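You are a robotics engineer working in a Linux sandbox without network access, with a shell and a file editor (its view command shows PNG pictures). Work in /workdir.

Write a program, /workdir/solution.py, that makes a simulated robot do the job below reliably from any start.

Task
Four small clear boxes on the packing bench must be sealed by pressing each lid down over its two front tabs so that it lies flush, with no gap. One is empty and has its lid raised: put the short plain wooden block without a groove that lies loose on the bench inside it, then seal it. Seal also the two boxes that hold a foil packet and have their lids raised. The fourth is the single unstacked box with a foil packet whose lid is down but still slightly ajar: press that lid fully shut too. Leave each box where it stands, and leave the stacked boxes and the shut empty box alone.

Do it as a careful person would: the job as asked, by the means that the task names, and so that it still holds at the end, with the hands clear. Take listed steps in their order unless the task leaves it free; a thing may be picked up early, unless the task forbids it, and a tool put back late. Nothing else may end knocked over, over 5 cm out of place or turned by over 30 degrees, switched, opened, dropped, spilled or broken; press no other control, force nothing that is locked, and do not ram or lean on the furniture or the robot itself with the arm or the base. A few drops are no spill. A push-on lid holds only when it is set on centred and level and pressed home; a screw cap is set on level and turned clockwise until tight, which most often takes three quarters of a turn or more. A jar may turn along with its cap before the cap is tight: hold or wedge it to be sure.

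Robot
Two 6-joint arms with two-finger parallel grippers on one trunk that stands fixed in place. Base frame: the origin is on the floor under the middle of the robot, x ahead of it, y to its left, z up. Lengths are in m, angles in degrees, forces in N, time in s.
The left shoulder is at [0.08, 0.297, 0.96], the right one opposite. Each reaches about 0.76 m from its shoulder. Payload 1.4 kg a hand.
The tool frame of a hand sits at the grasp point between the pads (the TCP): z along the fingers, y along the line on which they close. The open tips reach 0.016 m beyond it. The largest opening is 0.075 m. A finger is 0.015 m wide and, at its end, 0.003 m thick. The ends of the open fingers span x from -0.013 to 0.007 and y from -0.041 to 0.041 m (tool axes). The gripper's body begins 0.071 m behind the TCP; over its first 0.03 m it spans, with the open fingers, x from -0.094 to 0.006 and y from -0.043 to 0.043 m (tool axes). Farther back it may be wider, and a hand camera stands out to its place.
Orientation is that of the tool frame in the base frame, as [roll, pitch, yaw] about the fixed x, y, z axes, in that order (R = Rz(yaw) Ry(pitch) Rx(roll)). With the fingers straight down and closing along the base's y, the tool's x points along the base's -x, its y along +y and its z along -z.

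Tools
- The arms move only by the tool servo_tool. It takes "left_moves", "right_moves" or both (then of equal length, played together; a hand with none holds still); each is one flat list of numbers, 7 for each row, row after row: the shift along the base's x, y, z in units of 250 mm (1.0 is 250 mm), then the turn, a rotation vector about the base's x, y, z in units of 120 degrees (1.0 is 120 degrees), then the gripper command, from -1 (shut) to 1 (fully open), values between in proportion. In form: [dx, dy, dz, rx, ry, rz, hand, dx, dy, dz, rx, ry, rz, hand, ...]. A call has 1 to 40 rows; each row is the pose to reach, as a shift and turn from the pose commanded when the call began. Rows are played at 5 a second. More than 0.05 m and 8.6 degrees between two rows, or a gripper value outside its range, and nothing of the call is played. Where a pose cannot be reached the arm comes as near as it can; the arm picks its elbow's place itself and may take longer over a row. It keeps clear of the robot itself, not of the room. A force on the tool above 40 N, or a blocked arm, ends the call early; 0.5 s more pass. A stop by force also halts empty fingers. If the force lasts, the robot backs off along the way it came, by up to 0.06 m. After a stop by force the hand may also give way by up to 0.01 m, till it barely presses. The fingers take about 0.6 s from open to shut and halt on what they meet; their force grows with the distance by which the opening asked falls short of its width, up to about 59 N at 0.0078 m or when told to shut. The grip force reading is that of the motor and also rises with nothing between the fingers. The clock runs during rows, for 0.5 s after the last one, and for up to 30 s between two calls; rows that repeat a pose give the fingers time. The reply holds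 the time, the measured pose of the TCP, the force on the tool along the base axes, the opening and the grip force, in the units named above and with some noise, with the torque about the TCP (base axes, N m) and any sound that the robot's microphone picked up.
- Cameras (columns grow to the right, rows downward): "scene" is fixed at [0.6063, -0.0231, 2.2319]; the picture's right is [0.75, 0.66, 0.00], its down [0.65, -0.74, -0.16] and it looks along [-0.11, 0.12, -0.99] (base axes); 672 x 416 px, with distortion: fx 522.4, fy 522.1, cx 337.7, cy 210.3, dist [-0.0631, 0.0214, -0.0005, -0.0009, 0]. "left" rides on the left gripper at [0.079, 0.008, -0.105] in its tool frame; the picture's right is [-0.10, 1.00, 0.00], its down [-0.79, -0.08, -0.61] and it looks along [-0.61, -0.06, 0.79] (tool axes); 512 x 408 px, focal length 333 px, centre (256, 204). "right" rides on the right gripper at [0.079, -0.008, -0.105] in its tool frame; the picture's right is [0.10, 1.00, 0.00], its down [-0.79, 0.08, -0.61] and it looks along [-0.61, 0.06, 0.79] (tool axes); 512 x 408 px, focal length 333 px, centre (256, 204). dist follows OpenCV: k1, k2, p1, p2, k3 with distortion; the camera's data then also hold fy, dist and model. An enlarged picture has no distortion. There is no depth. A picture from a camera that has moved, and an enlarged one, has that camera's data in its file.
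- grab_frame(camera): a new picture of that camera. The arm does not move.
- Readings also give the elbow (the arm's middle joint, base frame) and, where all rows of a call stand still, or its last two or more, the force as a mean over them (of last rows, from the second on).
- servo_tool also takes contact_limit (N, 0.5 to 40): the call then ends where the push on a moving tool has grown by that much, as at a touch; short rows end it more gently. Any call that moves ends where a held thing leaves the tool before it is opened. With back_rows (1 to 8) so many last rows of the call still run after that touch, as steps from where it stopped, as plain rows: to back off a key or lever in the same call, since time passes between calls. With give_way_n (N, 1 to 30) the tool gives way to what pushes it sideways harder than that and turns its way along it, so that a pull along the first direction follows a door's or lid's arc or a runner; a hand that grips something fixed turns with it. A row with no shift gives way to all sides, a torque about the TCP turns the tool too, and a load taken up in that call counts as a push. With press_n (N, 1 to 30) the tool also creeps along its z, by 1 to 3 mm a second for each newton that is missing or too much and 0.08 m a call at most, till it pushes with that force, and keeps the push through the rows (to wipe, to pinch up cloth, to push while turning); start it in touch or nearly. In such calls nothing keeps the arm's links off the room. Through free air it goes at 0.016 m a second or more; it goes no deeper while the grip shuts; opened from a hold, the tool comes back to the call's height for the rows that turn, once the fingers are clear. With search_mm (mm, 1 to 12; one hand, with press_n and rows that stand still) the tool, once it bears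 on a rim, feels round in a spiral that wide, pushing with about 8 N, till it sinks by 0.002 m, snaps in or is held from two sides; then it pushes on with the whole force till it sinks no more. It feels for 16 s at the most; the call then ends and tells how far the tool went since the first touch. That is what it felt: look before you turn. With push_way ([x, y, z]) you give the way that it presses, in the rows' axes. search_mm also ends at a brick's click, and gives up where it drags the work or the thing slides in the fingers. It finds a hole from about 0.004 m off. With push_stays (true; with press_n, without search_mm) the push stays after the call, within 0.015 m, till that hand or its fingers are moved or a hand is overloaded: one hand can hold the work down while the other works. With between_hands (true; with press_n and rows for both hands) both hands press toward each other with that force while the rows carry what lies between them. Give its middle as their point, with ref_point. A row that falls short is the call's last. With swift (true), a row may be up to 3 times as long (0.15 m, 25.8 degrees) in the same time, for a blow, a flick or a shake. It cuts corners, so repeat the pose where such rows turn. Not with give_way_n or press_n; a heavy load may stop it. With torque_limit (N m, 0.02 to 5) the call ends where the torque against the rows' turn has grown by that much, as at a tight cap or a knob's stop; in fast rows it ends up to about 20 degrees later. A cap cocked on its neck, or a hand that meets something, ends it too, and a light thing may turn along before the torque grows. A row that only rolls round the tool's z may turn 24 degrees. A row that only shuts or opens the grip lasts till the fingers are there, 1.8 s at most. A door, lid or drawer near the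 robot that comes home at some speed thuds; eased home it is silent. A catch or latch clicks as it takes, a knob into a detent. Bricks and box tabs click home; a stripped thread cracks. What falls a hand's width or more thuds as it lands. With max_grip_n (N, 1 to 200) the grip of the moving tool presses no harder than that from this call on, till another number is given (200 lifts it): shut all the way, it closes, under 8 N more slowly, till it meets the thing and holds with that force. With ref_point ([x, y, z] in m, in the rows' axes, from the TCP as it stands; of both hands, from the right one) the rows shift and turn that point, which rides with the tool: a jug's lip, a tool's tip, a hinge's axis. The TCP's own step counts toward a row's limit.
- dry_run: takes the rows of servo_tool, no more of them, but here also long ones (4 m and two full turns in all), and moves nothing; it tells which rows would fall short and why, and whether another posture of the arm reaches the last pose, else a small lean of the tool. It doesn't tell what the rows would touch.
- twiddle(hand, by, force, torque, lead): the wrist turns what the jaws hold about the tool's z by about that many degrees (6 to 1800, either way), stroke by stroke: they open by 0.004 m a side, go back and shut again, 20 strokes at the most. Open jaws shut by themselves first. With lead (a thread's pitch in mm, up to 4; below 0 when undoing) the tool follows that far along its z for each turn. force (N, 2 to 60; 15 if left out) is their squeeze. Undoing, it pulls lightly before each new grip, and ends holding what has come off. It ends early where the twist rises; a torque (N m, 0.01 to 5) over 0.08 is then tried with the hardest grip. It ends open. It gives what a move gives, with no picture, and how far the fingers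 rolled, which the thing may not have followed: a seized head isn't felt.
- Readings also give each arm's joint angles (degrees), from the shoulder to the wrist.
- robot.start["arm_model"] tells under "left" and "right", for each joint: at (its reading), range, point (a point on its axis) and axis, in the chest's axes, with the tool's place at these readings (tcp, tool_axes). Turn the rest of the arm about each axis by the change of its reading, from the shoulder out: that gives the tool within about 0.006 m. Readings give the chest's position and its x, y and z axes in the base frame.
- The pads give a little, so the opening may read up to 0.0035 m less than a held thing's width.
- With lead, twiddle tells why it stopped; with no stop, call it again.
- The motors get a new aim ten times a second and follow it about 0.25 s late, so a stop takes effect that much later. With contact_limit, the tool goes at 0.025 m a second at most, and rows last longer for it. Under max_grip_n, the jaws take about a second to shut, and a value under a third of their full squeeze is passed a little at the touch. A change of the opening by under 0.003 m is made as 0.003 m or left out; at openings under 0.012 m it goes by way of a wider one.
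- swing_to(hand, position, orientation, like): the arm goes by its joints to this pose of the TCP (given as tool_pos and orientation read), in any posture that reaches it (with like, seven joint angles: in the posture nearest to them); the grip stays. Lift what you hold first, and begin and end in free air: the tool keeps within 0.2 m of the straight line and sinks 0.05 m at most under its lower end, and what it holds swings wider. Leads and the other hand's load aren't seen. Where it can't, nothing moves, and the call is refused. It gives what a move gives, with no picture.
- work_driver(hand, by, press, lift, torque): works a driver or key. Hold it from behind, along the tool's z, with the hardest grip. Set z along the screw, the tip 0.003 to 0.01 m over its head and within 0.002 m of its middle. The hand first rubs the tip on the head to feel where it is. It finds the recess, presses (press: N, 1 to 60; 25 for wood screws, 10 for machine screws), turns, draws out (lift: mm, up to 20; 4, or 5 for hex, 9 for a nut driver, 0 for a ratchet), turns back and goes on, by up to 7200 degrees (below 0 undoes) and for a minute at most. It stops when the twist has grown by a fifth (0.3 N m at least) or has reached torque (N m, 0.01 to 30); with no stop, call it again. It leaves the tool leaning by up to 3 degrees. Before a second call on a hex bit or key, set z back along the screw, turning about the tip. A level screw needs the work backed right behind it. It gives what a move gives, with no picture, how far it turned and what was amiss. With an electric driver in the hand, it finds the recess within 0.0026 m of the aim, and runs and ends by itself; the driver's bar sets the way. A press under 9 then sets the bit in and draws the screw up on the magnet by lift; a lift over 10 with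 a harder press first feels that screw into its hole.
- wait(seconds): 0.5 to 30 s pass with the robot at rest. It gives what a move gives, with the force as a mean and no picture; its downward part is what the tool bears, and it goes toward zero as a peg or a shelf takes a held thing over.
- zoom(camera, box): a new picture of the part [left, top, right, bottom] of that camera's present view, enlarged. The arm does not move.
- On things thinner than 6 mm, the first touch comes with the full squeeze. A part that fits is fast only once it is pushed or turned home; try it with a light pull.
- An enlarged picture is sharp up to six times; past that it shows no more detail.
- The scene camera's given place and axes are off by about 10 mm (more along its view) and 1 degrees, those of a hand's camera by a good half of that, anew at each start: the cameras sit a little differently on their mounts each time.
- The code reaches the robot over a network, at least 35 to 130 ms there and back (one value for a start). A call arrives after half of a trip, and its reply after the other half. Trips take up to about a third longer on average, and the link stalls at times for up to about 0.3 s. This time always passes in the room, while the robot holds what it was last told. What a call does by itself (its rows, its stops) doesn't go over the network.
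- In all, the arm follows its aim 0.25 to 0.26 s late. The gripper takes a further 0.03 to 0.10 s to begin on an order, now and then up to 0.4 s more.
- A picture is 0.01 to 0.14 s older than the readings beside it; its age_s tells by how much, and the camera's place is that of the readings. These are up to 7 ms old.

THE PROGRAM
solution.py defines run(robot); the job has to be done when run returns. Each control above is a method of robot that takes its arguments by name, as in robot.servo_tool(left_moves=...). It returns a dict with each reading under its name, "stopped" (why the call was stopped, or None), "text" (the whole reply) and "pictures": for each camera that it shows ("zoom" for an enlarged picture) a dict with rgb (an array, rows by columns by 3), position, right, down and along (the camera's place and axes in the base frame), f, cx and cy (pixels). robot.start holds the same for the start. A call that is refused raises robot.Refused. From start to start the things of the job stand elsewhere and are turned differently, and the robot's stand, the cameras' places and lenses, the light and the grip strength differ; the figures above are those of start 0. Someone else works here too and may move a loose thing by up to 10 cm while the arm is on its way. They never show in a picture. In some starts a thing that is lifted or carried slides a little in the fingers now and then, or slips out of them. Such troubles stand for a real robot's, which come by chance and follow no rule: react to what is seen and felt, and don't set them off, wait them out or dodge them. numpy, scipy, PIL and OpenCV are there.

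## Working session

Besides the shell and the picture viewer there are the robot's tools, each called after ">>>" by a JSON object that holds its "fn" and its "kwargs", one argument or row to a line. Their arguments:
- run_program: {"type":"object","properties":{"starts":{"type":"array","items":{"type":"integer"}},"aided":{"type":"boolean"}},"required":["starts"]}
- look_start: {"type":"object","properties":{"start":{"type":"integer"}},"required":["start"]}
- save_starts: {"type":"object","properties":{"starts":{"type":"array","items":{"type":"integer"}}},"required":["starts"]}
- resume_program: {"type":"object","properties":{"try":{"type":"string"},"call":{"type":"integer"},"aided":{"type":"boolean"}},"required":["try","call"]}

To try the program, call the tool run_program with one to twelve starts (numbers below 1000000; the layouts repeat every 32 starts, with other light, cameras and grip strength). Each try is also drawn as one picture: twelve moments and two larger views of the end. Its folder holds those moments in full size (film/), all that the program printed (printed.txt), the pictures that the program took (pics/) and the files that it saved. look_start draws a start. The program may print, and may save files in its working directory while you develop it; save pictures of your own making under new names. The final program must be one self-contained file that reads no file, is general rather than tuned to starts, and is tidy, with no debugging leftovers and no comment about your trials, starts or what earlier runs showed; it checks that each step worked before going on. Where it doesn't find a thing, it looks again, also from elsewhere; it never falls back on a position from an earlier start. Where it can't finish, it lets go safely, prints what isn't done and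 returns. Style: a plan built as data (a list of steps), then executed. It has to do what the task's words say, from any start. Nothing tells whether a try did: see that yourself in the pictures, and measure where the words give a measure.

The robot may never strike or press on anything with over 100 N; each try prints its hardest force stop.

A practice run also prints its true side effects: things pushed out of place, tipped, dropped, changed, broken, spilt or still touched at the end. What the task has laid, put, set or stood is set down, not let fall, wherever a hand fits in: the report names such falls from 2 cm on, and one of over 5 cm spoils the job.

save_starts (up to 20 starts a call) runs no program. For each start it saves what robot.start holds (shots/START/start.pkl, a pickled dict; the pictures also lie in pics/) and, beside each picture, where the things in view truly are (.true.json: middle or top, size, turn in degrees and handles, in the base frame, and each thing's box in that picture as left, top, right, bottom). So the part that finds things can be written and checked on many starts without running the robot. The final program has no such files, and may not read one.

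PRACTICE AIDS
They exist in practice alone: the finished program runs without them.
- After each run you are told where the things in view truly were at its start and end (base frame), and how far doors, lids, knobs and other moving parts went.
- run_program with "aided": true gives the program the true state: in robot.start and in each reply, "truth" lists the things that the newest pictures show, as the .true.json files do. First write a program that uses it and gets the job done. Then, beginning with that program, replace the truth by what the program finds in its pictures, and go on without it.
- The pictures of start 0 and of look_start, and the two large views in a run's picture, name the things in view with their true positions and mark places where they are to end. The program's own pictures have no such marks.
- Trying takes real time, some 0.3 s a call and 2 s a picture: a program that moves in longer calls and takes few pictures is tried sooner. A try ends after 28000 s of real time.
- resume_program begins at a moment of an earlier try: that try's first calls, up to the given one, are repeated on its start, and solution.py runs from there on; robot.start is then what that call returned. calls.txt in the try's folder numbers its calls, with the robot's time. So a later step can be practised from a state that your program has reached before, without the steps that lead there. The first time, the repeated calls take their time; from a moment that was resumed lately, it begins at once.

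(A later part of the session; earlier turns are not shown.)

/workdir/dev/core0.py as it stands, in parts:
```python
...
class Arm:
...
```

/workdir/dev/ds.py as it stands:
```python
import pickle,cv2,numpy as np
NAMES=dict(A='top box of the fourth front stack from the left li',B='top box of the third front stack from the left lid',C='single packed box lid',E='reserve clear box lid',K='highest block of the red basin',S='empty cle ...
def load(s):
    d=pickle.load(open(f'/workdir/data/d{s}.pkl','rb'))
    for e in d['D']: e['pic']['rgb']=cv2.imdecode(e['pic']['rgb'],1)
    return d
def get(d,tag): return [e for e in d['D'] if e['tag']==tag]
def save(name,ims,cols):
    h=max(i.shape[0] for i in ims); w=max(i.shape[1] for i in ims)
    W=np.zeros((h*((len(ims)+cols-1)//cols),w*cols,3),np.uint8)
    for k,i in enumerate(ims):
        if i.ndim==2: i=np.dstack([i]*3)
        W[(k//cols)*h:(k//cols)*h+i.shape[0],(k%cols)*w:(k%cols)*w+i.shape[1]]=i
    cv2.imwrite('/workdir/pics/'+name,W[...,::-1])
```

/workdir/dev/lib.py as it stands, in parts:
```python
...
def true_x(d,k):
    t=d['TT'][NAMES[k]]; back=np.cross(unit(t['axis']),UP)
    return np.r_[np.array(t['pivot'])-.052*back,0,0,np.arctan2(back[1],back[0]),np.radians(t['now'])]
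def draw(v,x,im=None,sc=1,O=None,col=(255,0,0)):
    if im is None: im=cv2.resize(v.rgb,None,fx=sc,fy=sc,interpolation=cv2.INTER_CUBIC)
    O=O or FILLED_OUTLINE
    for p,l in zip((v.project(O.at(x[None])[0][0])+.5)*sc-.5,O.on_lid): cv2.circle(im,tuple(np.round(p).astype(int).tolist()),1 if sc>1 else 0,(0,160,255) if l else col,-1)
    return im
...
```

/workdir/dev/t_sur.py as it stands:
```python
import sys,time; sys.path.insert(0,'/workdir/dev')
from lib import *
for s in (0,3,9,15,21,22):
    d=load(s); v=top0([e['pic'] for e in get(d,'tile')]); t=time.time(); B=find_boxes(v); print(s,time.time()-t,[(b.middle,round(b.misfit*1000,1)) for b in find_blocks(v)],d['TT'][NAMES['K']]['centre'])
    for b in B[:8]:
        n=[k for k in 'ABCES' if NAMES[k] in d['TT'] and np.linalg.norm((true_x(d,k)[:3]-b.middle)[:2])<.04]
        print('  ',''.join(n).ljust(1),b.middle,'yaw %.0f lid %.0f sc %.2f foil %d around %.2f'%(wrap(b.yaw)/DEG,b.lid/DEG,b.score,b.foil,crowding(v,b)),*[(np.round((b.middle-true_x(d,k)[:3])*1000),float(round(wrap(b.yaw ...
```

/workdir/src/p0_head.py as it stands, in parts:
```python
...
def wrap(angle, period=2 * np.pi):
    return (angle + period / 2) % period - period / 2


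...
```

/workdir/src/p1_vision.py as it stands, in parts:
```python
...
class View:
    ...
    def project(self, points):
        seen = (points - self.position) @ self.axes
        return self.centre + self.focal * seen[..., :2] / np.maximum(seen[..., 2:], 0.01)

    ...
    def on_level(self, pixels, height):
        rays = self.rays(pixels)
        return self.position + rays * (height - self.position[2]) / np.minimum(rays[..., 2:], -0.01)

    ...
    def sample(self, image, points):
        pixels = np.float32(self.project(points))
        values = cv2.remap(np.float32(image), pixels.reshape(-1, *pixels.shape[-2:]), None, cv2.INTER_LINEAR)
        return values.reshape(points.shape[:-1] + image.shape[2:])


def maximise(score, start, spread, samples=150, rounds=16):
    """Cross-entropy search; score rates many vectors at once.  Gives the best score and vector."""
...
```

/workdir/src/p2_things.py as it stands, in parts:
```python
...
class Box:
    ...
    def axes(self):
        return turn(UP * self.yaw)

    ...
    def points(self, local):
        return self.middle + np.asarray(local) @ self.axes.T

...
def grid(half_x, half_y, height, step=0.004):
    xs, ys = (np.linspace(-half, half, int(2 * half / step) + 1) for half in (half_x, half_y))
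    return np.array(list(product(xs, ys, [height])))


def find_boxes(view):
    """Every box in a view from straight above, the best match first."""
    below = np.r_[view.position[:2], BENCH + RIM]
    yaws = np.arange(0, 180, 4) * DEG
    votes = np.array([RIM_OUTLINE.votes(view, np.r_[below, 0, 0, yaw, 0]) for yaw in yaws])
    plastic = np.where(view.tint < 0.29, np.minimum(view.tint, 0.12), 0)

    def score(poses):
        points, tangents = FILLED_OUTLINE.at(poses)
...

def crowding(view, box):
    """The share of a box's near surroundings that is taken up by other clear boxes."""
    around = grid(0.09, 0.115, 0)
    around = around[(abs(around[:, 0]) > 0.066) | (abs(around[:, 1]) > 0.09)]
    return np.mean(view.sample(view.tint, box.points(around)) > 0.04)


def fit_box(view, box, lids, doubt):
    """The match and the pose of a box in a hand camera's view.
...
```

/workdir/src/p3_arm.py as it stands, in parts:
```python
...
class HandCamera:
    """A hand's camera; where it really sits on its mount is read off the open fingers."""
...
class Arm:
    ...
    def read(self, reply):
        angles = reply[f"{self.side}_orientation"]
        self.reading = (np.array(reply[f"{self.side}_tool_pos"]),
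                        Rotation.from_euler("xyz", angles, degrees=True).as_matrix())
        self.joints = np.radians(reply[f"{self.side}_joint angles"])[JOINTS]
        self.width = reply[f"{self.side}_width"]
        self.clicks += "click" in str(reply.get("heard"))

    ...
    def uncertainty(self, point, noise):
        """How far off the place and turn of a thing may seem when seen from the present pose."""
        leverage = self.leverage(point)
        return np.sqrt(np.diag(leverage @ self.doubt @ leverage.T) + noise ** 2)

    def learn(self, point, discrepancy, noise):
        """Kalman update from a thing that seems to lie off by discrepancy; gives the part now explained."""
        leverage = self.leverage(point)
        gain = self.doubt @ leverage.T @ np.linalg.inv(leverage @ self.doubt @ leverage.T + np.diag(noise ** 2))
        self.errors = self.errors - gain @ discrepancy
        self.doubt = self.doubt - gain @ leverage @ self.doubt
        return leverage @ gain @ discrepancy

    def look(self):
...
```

```bash
cd /workdir/src && python3 - <<'E'
s=open('p2_things.py').read()
a=s.index('def find_boxes'); b=s.index('def crowding')
s=s[:a]+'''def likeness(view, pose):
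    """The correlation between the tint around a box and the layers of plastic that this pose would show."""
    size = 2 * int(0.12 * view.focal / ((pose[:3] - view.position) @ view.axes[:, 2])) + 1
    middle = np.round(view.project(pose[:3]))
    seen = np.clip(cv2.getRectSubPix(view.tint, (size, size), tuple(middle)), 0, 0.15)
    pixels = view.project(FILLED_OUTLINE.at(pose[None])[0][0]) - middle + size // 2
    rim, _, lid, *_ = edges = np.split(np.int32(np.round(pixels)), 5)
    layers = [cv2.polylines(np.zeros_like(seen), [edge], True, 1.0, 2) for edge in edges]
    layers += [cv2.fillConvexPoly(np.zeros_like(seen), face, weight) for face, weight in ((rim, 0.4), (lid, 1.0))]
    drawn = cv2.GaussianBlur(np.minimum(sum(layers), 4), (0, 0), 1.0)
    disc = cv2.circle(np.zeros_like(seen), (size // 2, size // 2), size // 2, 1.0, -1) > 0
    return np.corrcoef(drawn[disc], seen[disc])[0, 1] if seen[disc].any() else 0.0


def find_boxes(view):
    """Every box in a view from straight above, the best match first."""
    below = np.r_[view.position[:2], BENCH + RIM]
    yaws = np.arange(0, 180, 4) * DEG
    votes = np.array([RIM_OUTLINE.votes(view, np.r_[below, 0, 0, yaw, 0]) for yaw in yaws])
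    best, boxes = votes.max(0), []
    for _ in range(30):
        row, column = np.unravel_index(best.argmax(), best.shape)
        cv2.circle(best, (int(column), int(row)), 12, 0, -1)
        middle = view.on_level(2.0 * np.array([column, row]), BENCH + RIM)
        yaw = yaws[votes[:, row, column].argmax()]
        for flip, (lid, play) in product((0, np.pi), ((2 * DEG, 0), (82 * DEG, 2 * DEG))):
            match, pose = maximise(lambda poses: FILLED_OUTLINE.match(view, poses),
                                   np.r_[middle, 0, 0, yaw + flip, lid],
                                   [0.003, 0.003, 0.006, 0, 0, 1.5 * DEG, play], 80, 10)
            boxes.append(Box(pose[:3], pose[5], pose[6], match + likeness(view, pose)))
    kept = []
    for box in sorted(boxes, key=lambda box: -box.score):
        if all(np.linalg.norm((box.middle - other.middle)[:2]) > 0.09 for other in kept):
            inside = view.sample(view.colour, box.points(grid(0.03, 0.055, -0.006)))
            box.foil = np.mean(inside[:, 0] - inside[:, 1] > 0.1) > 0.2
            box.alt = max([o.score for o in boxes if np.linalg.norm((box.middle - o.middle)[:2]) < 0.09 and (o.raised != box.raised or box.raised and abs(wrap(o.yaw - box.yaw)) > 1)])  # DEV
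            kept.append(box)
    return kept


'''+s[b:]
open('p2_things.py','w').write(s)
E
cd ../dev; sed -i "s/sc %.2f foil/sc %.2f alt %.2f foil/; s/b.score,b.foil/b.score,b.alt,b.foil/; s/B\[:8\]/B[:7]/" t_sur.py; python3 t_sur.py | cut -c1-150
```

```text
0 5.079488515853882 [(array([ 0.508, -0.129,  0.77 ]), np.float64(0.7)), (array([ 1.09 , -0.018,  0.768]), np.float64(18.5))] [0.498, -0.137, 0.771]
   C [0.766 0.468 0.788] yaw 44 lid 2 sc 1.17 alt 0.81 foil 1 around 0.00 (array([17., 17., -2.]), -0.6)
   S [0.419 0.452 0.79 ] yaw 138 lid 2 sc 1.14 alt 0.79 foil 0 around 0.01 (array([13., 15.,  3.]), 179.4)
   A [0.348 0.263 0.796] yaw 50 lid 82 sc 1.09 alt 0.62 foil 1 around 0.01 (array([13., 13.,  9.]), 0.3)
   B [0.501 0.103 0.791] yaw 49 lid 83 sc 1.05 alt 0.71 foil 1 around 0.00 (array([12., 11.,  4.]), -0.3)
   E [ 0.688 -0.019  0.794] yaw 51 lid 86 sc 0.92 alt 0.65 foil 0 around 0.00 (array([12.,  9.,  7.]), 1.1)
     [0.637 0.261 0.812] yaw -50 lid 2 sc 0.89 alt 0.80 foil 0 around 0.00
     [0.829 0.656 0.8  ] yaw 48 lid 87 sc 0.71 alt 0.49 foil 1 around 0.65
3 4.988556861877441 [(array([0.258, 0.002, 0.766]), np.float64(1.8))] [0.25, -0.011, 0.771]
   S [0.594 0.421 0.762] yaw -91 lid 2 sc 1.33 alt 0.84 foil 0 around 0.01 (array([ -3.,  13., -25.]), 0.1)
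   B [0.389 0.13  0.768] yaw 0 lid 80 sc 1.29 alt 1.01 foil 1 around 0.01 (array([  1.,  10., -19.]), 0.2)
   E [ 0.412 -0.096  0.768] yaw -1 lid 84 sc 1.27 alt 0.88 foil 0 around 0.05 (array([  4.,  10., -19.]), 0.7)
   C [0.833 0.167 0.766] yaw -5 lid 2 sc 1.21 alt 0.78 foil 1 around 0.00 (array([  3.,  12., -24.]), 0.3)
   A [0.409 0.35  0.775] yaw 0 lid 79 sc 1.20 alt 0.97 foil 1 around 0.00 (array([  0.,  10., -12.]), 0.5)
     [0.608 0.144 0.788] yaw 83 lid 2 sc 0.99 alt 0.92 foil 0 around 0.00
     [0.366 0.696 0.803] yaw -170 lid 2 sc 0.65 alt 0.58 foil 0 around 0.23
9 4.900761127471924 [(array([ 0.25 , -0.071,  0.771]), np.float64(0.5)), (array([1.082, 0.608, 0.771]), np.float64(3.3))] [0.247, -0.077, 0.771]
   B [ 0.503 -0.059  0.816] yaw -52 lid 79 sc 1.22 alt 0.93 foil 1 around 0.00 (array([15.,  2., 29.]), 0.2)
     [ 0.855 -0.038  0.786] yaw -143 lid 2 sc 1.19 alt 0.82 foil 0 around 0.01
   E [ 0.34  -0.218  0.791] yaw -52 lid 86 sc 1.09 alt 0.61 foil 0 around 0.03 (array([6., 4., 4.]), -0.2)
   C [ 0.802 -0.382  0.806] yaw -57 lid 2 sc 1.06 alt 0.72 foil 1 around 0.00 (array([11.,  3., 16.]), -0.1)
   A [0.684 0.06  0.813] yaw -52 lid 78 sc 1.05 alt 0.82 foil 1 around 0.00 (array([11.,  0., 26.]), 0.2)
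     [ 0.643 -0.219  0.824] yaw 31 lid 2 sc 0.95 alt 0.78 foil 0 around 0.00
     [ 0.856 -0.603  0.773] yaw 129 lid 85 sc 0.72 alt 0.53 foil 1 around 0.05
15 5.427469968795776 [(array([ 0.5  , -0.121,  0.767]), np.float64(1.2))] [0.506, -0.126, 0.771]
   S [0.454 0.416 0.789] yaw 132 lid 2 sc 1.27 alt 0.81 foil 0 around 0.01 (array([-6.,  5.,  2.]), -179.6)
   C [0.799 0.395 0.78 ] yaw 37 lid 2 sc 1.19 alt 0.73 foil 1 around 0.00 (array([ -4.,  11., -10.]), -0.2)
   E [ 0.669 -0.078  0.786] yaw 43 lid 85 sc 1.12 alt 0.80 foil 0 around 0.01 (array([-5.,  7., -1.]), 0.2)
   B [0.495 0.064 0.775] yaw 43 lid 80 sc 1.09 alt 0.93 foil 1 around 0.00 (array([ -8.,   6., -12.]), 0.1)
   A [0.361 0.24  0.786] yaw 43 lid 80 sc 1.09 alt 0.78 foil 1 around 0.01 (array([-6.,  6., -1.]), 0.1)
     [0.647 0.205 0.835] yaw 127 lid 2 sc 0.98 alt 0.84 foil 0 around 0.00
     [0.994 0.461 0.764] yaw -138 lid 2 sc 0.88 alt 0.84 foil 1 around 0.18
21 5.3360984325408936 [(array([0.209, 0.416, 0.765]), np.float64(19.7)), (array([ 0.252, -0.267,  0.769]), np.float64(0.3))] [0.249, -0.275, 0.771]
   E [ 0.412 -0.388  0.789] yaw -1 lid 85 sc 1.33 alt 0.89 foil 0 around 0.02 (array([5., 8., 2.]), -0.3)
   S [0.594 0.12  0.779] yaw -92 lid 2 sc 1.31 alt 0.87 foil 0 around 0.01 (array([ 6.,  9., -8.]), 0.1)
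   A [0.408 0.051 0.791] yaw -1 lid 80 sc 1.28 alt 0.90 foil 1 around 0.02 (array([8., 7., 4.]), -0.4)
   B [ 0.385 -0.168  0.79 ] yaw -1 lid 80 sc 1.27 alt 0.99 foil 1 around 0.00 (array([7., 7., 3.]), -0.1)
   C [ 0.829 -0.135  0.771] yaw -6 lid 2 sc 1.15 alt 0.86 foil 1 around 0.00 (array([  9.,   7., -19.]), -0.4)
     [ 0.605 -0.165  0.817] yaw 83 lid 2 sc 0.96 alt 0.88 foil 0 around 0.00
     [0.326 0.523 0.784] yaw -179 lid 2 sc 0.51 alt 0.39 foil 0 around 0.42
22 5.32229471206665 [(array([ 0.213, -0.264,  0.771]), np.float64(0.6)), (array([0.883, 0.741, 0.774]), np.float64(4.3))] [0.209, -0.25, 0.771]
   S [0.557 0.337 0.8  ] yaw 88 lid 2 sc 1.33 alt 0.87 foil 0 around 0.01 (array([11., -9., 13.]), -179.6)
   B [0.342 0.052 0.809] yaw -2 lid 81 sc 1.32 alt 1.01 foil 1 around 0.00 (array([ 13., -12.,  22.]), 0.2)
   A [0.368 0.273 0.804] yaw -2 lid 80 sc 1.27 alt 0.85 foil 1 around 0.02 (array([ 12., -10.,  17.]), -0.4)
   E [ 0.369 -0.168  0.819] yaw -2 lid 84 sc 1.24 alt 0.92 foil 0 around 0.00 (array([ 17., -12.,  32.]), 0.1)
   C [0.785 0.078 0.805] yaw -7 lid 2 sc 1.07 alt 0.62 foil 1 around 0.00 (array([ 12., -10.,  15.]), 0.1)
     [0.566 0.045 0.839] yaw -100 lid 2 sc 0.93 alt 0.85 foil 0 around 0.00
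     [1.021 0.52  0.774] yaw -3 lid 2 sc 0.73 alt 0.61 foil 1 around 0.17
```

```bash
cd /workdir/dev && cat > t_fit.py <<'E'
import sys,time; sys.path.insert(0,'/workdir/dev')
from lib import *
class Stub:
    def __init__(s,n): s.start=pickle.load(open(f'/workdir/shots/{n%32}/start.pkl','rb'))
    def grab_frame(s,camera):
        a=s.e['arm']; return {camera+'_orientation':Rotation.from_matrix(a['R']).as_euler('xyz',degrees=True),camera+'_tool_pos':a['p'],camera+'_joint angles':a['q']/DEG,camera+'_width':a['w'],'pictures':{camera:s.e['pic']}}
def mkarm(r,e):
    side=e['arm']['side']; a=Arm(r,side); a.camera=HandCamera(e['pic'],e['arm']['p'],e['arm']['R']); return a
NOISE=np.r_[.008,.008,.004,np.array([.7,.7,1])*DEG]
if __name__=='__main__':
  ims=[]
  for s in map(int,sys.argv[1:]):
    d=load(s); r=Stub(s); rng=np.random.default_rng(s); off=np.r_[rng.normal(size=2)*.012,0]; arms={}
    for e in d['D']:
        k=e['tag'][-1]
        if not e['tag'].startswith('look') or k=='K': continue
        r.e=e; x0=true_x(d,k); o=''
        for fresh in (1,0):
            arm=mkarm(r,e)
            if not fresh: arm=arms.setdefault(arm.side,arm)
            t=time.time(); v=arm.look(); b=Box(np.r_[x0[:2],.787]+off,x0[5],x0[6],foil=k!='E')
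            sc,x=fit_box(v,b,[b.lid],arm.uncertainty(b.middle,NOISE))
            dis=x[:6]-np.r_[b.middle,0,0,b.yaw]; ex=arm.learn(x[:3],dis,NOISE)
            o+=' | %.2f %s %s lid %.0f'%(sc,np.round(dis[:3]*1000),np.round(dis[3:]/DEG,1),x[6]/DEG)+(' mount %s'%np.round(arm.camera.shift*1000,1) if fresh else ' dq %s'%np.round(arm.errors[:6]/DEG,1))
        print(s,k,'%.1fs'%(time.time()-t),o)
        if k=='C': ims.append(draw(v,x,sc=3)[:720,400:1150])
  save('m0.png',ims,3)
E
python3 t_fit.py 46 0 9 22
```

```text
46 A 1.1s  | 0.21 [13. -2. -4.] [ 1.  -2.6 -2.4] lid 79 mount [-0.8 -1.1 -1.9] | 0.21 [13. -2. -4.] [ 1.  -2.6 -2.4] lid 79 dq [-0.6  0.1  1.3  1.2 -0.3  1.4]
46 A 1.1s  | 0.23 [16. -4. 13.] [ 1.9 -4.5 -2.9] lid 80 mount [-0.6 -0.8 -2.3] | 0.23 [ 4. -3.  8.] [ 0.6 -1.9 -0.9] lid 79 dq [-0.8 -0.   1.9  1.9 -0.2  1.7]
46 B 1.1s  | 0.23 [ 13. -30.  -3.] [-2.3 -1.9 -2.6] lid 79 mount [-1.  -1.1 -2.2] | 0.23 [  3. -10.  -2.] [-0.6  0.7 -0.1] lid 79 dq [-0.5 -0.2  2.   1.8 -0.   2.1]
46 B 1.1s  | 0.22 [  5. -48.   5.] [-3.6 -2.4 -2. ] lid 81 mount [-1.1 -1.3 -2.9] | 0.22 [  2. -14.   1.] [-0.9 -0.7  0.7] lid 81 dq [-0.7 -0.3  2.4  1.8 -0.1  1.6]
46 B 1.2s  | 0.23 [ 18. -11.   1.] [ 1.  -5.5 -2.2] lid 79 mount [-1.  -1.2 -1.8] | 0.24 [ 3.  1. -2.] [ 0.5 -0.8 -0.1] lid 79 dq [-0.4 -0.2  2.5  1.9 -0.2  2. ]
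46 E 1.3s  | 0.33 [  8. -44.  11.] [-3.5 -1.8 -2.4] lid 83 mount [-0.7 -1.  -2. ] | 0.33 [ 5. -8.  6.] [-0.7  0.7  0.1] lid 84 dq [-0.3 -0.   2.4  1.9 -0.   2. ]
46 C 1.1s  | 0.26 [ 28. -22.  41.] [ 0.9 -0.3 -1.9] lid -1 mount [-0.3 -1.1 -2.6] | 0.24 [14.  1. 11.] [-0.  -1.5 -0.2] lid 5 dq [-0.3  0.4  2.2  1.9 -0.   2.1]
46 A 1.1s  | 0.24 [16. -5. -3.] [ 0.3 -4.1 -2.3] lid 79 mount [-0.7 -1.  -2.2] | 0.24 [-2.  2. -3.] [-0.6  0.   0.1] lid 79 dq [-0.2  0.3  2.3  2.   0.   2.1]
46 A 1.1s  | 0.24 [19. -4. 14.] [ 2.  -4.  -2.3] lid 79 mount [-0.5 -0.3 -2.5] | 0.25 [1. 3. 1.] [ 0.2 -0.   0.1] lid 79 dq [-0.2  0.3  2.3  2.   0.   2.1]
46 B 1.2s  | 0.24 [ 14. -33.  -2.] [-3.2 -2.9 -2.5] lid 79 mount [-0.5 -1.2 -2.3] | 0.24 [-1. -6. -2.] [-1.   0.5 -0.1] lid 80 dq [-0.1  0.3  2.4  1.9  0.1  2.3]
46 B 1.1s  | 0.20 [ 10. -48.   6.] [-3.7 -3.8 -2.1] lid 81 mount [-0.9 -1.2 -2. ] | 0.20 [ 2. -9.  0.] [-0.9 -1.   0.1] lid 80 dq [-0.2  0.2  2.6  1.9  0.1  2.1]
46 B 1.1s  | 0.30 [ 17. -16.   4.] [-0.4 -4.2 -2.5] lid 78 mount [-0.1 -0.6 -1.7] | 0.30 [-2. -1. -1.] [-0.5  0.8 -0.3] lid 79 dq [-0.3  0.2  2.5  1.9  0.1  2. ]
46 E 1.2s  | 0.34 [  6. -47.  11.] [-4.6 -2.6 -2.4] lid 84 mount [-0.9 -1.3 -2.4] | 0.35 [ 2. -9.  2.] [-1.2  0.4  0.1] lid 85 dq [-0.3  0.2  2.5  1.9  0.2  2. ]
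46 C 1.1s  | 0.19 [ 30. -22.  33.] [ 2.5  1.5 -0.5] lid 4 mount [-0.8 -0.7 -2.2] | 0.16 [21.  2.  2.] [0.4 0.6 0.1] lid 4 dq [-0.2  0.3  2.3  2.1  0.2  2.1]
46 A 1.0s  | 0.31 [16. -0. -3.] [ 2.9 -2.6 -2.2] lid 77 mount [-0.7 -1.2 -2.1] | 0.29 [-5.  9. -2.] [ 1.3  1.  -0.2] lid 79 dq [-0.3  0.2  2.3  2.1  0.1  1.9]
46 A 1.0s  | 0.23 [18. -1. 15.] [ 3.3 -5.2 -2.3] lid 80 mount [-1.3 -0.8 -2. ] | 0.24 [-2.  7.  2.] [ 1.6 -0.5 -0.2] lid 80 dq [-0.3  0.2  2.4  2.2 -0.   2. ]
46 B 1.0s  | 0.19 [ 17. -29.  -2.] [-1.2 -4.5 -2.4] lid 79 mount [-0.8 -0.9 -2.3] | 0.19 [ 1.  0. -2.] [ 0.9 -0.1 -0. ] lid 79 dq [-0.4  0.1  2.4  2.2 -0.1  1.9]
46 B 1.0s  | 0.27 [  8. -43.   7.] [-3.2 -0.6 -2.5] lid 78 mount [-0.9 -0.8 -2.6] | 0.27 [ 1. -2.  1.] [-0.3  0.8 -0.3] lid 79 dq [-0.3  0.1  2.4  2.1 -0.   2. ]
46 B 1.2s  | 0.22 [ 22. -16.   3.] [ 0.9 -5.4 -2.2] lid 79 mount [-1.  -0.8 -2.4] | 0.22 [ 1.  2. -3.] [ 1.  -0.4 -0.1] lid 79 dq [-0.3  0.1  2.5  2.1 -0.1  2. ]
46 E 1.3s  | 0.31 [ 10. -45.   9.] [-3.6 -4.  -2.4] lid 85 mount [-0.5 -0.8 -2.2] | 0.32 [ 4. -6.  1.] [-0.2 -0.7 -0. ] lid 85 dq [-0.3  0.2  2.4  2.2 -0.1  2.1]
46 C 1.1s  | 0.18 [ 48. -30.  28.] [-0.3 -6.6 -3.3] lid -2 mount [-1.1 -1.1 -2.2] | 0.18 [31. -5.  1.] [-0.1 -0.7 -0.8] lid -2 dq [-0.4  0.2  1.8  2.8 -0.1  2. ]
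0 A 1.2s  | 0.39 [2. 5. 0.] [-0.1  0.3  2.9] lid 78 mount [-6.3 -0.9 12.2] | 0.39 [2. 5. 0.] [-0.1  0.3  2.9] lid 78 dq [ 0.7 -0.  -0.1 -0.1  0.5 -1.7]
0 B 1.1s  | 0.36 [ 4. -1.  3.] [-1.4 -0.9  3. ] lid 79 mount [-6.2 -0.8 12.5] | 0.36 [ 2. -7.  4.] [-1.  -1.2  0.6] lid 79 dq [ 0.6  0.1  0.1  0.3  0.6 -2.1]
0 C 1.2s  | 0.31 [ 6. 12. 11.] [-0.6 -2.6  2.5] lid 5 mount [-5.9 -1.3 11.7] | 0.30 [3. 5. 7.] [ 0.5 -1.2  0.7] lid 4 dq [ 0.7  0.2  0.3  0.6  0.5 -2.1]
0 E 1.2s  | 0.38 [-1.  4. -1.] [0.6 0.8 0.6] lid 85 mount [-5.5 -8.4  4.9] | 0.38 [-1.  4. -1.] [0.6 0.8 0.6] lid 85 dq [-0.1 -0.  -0.2 -0.2  0.9 -0. ]
9 A 1.1s  | 0.35 [11.  0.  4.] [-0.4 -0.3  0.7] lid 80 mount [ 3.8  1.5 -0.7] | 0.35 [11.  0.  4.] [-0.4 -0.3  0.7] lid 80 dq [ 0.1  0.1  0.2  0.2 -0.  -0.6]
9 B 1.1s  | 0.31 [ 5. -9. -3.] [-0.9  2.8  3.4] lid 79 mount [-4.5  1.9  8. ] | 0.31 [ 5. -9. -3.] [-0.9  2.8  3.4] lid 79 dq [-0.5 -0.1 -1.3 -1.3  0.7  2.2]
9 C 1.1s  | 0.22 [ 8. -0. -8.] [-2.3  1.4  2.9] lid 5 mount [-4.6  2.2  8.3] | 0.22 [ 0. -8.  8.] [-1.5 -0.8  0.2] lid 4 dq [-0.1 -0.  -1.  -1.   0.4  3.1]
9 E 1.3s  | 0.36 [ 1. -7.  2.] [0.6 3.5 3.8] lid 84 mount [-4.9  1.9  8.1] | 0.36 [-3. -1. -1.] [0.  1.1 0.7] lid 85 dq [-0.1  0.  -1.2 -1.1  0.5  3.4]
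22 A 1.2s  | 0.30 [13. 12.  1.] [-0.3  1.5  2.3] lid 79 mount [-11.5   4.8  10.7] | 0.30 [13. 12.  1.] [-0.3  1.5  2.3] lid 79 dq [ 0.3 -0.1 -0.5 -0.6  0.6 -1.5]
22 B 1.1s  | 0.35 [13. 14.  1.] [-0.7  2.1  1.9] lid 79 mount [-11.6   4.9  10.4] | 0.34 [ 2. -1.  1.] [-1.1  0.7 -0. ] lid 79 dq [ 0.4 -0.1 -0.5 -0.6  1.1 -1.4]
22 C 1.2s  | 0.38 [21. 14.  3.] [-2.3  0.2  0.9] lid 4 mount [-11.4   4.6  11.4] | 0.37 [ 8.  2. 10.] [-0.8 -1.   0. ] lid 4 dq [ 0.3  0.2 -0.4 -0.3  1.2 -1.6]
22 E 1.3s  | 0.28 [21. 26. -2.] [1.7 0.6 1.4] lid 83 mount [-2.7 -4.5 -5.9] | 0.28 [21. 26. -2.] [1.7 0.6 1.4] lid 83 dq [-0.5  0.   0.3 -0.   1.5  1. ]
```

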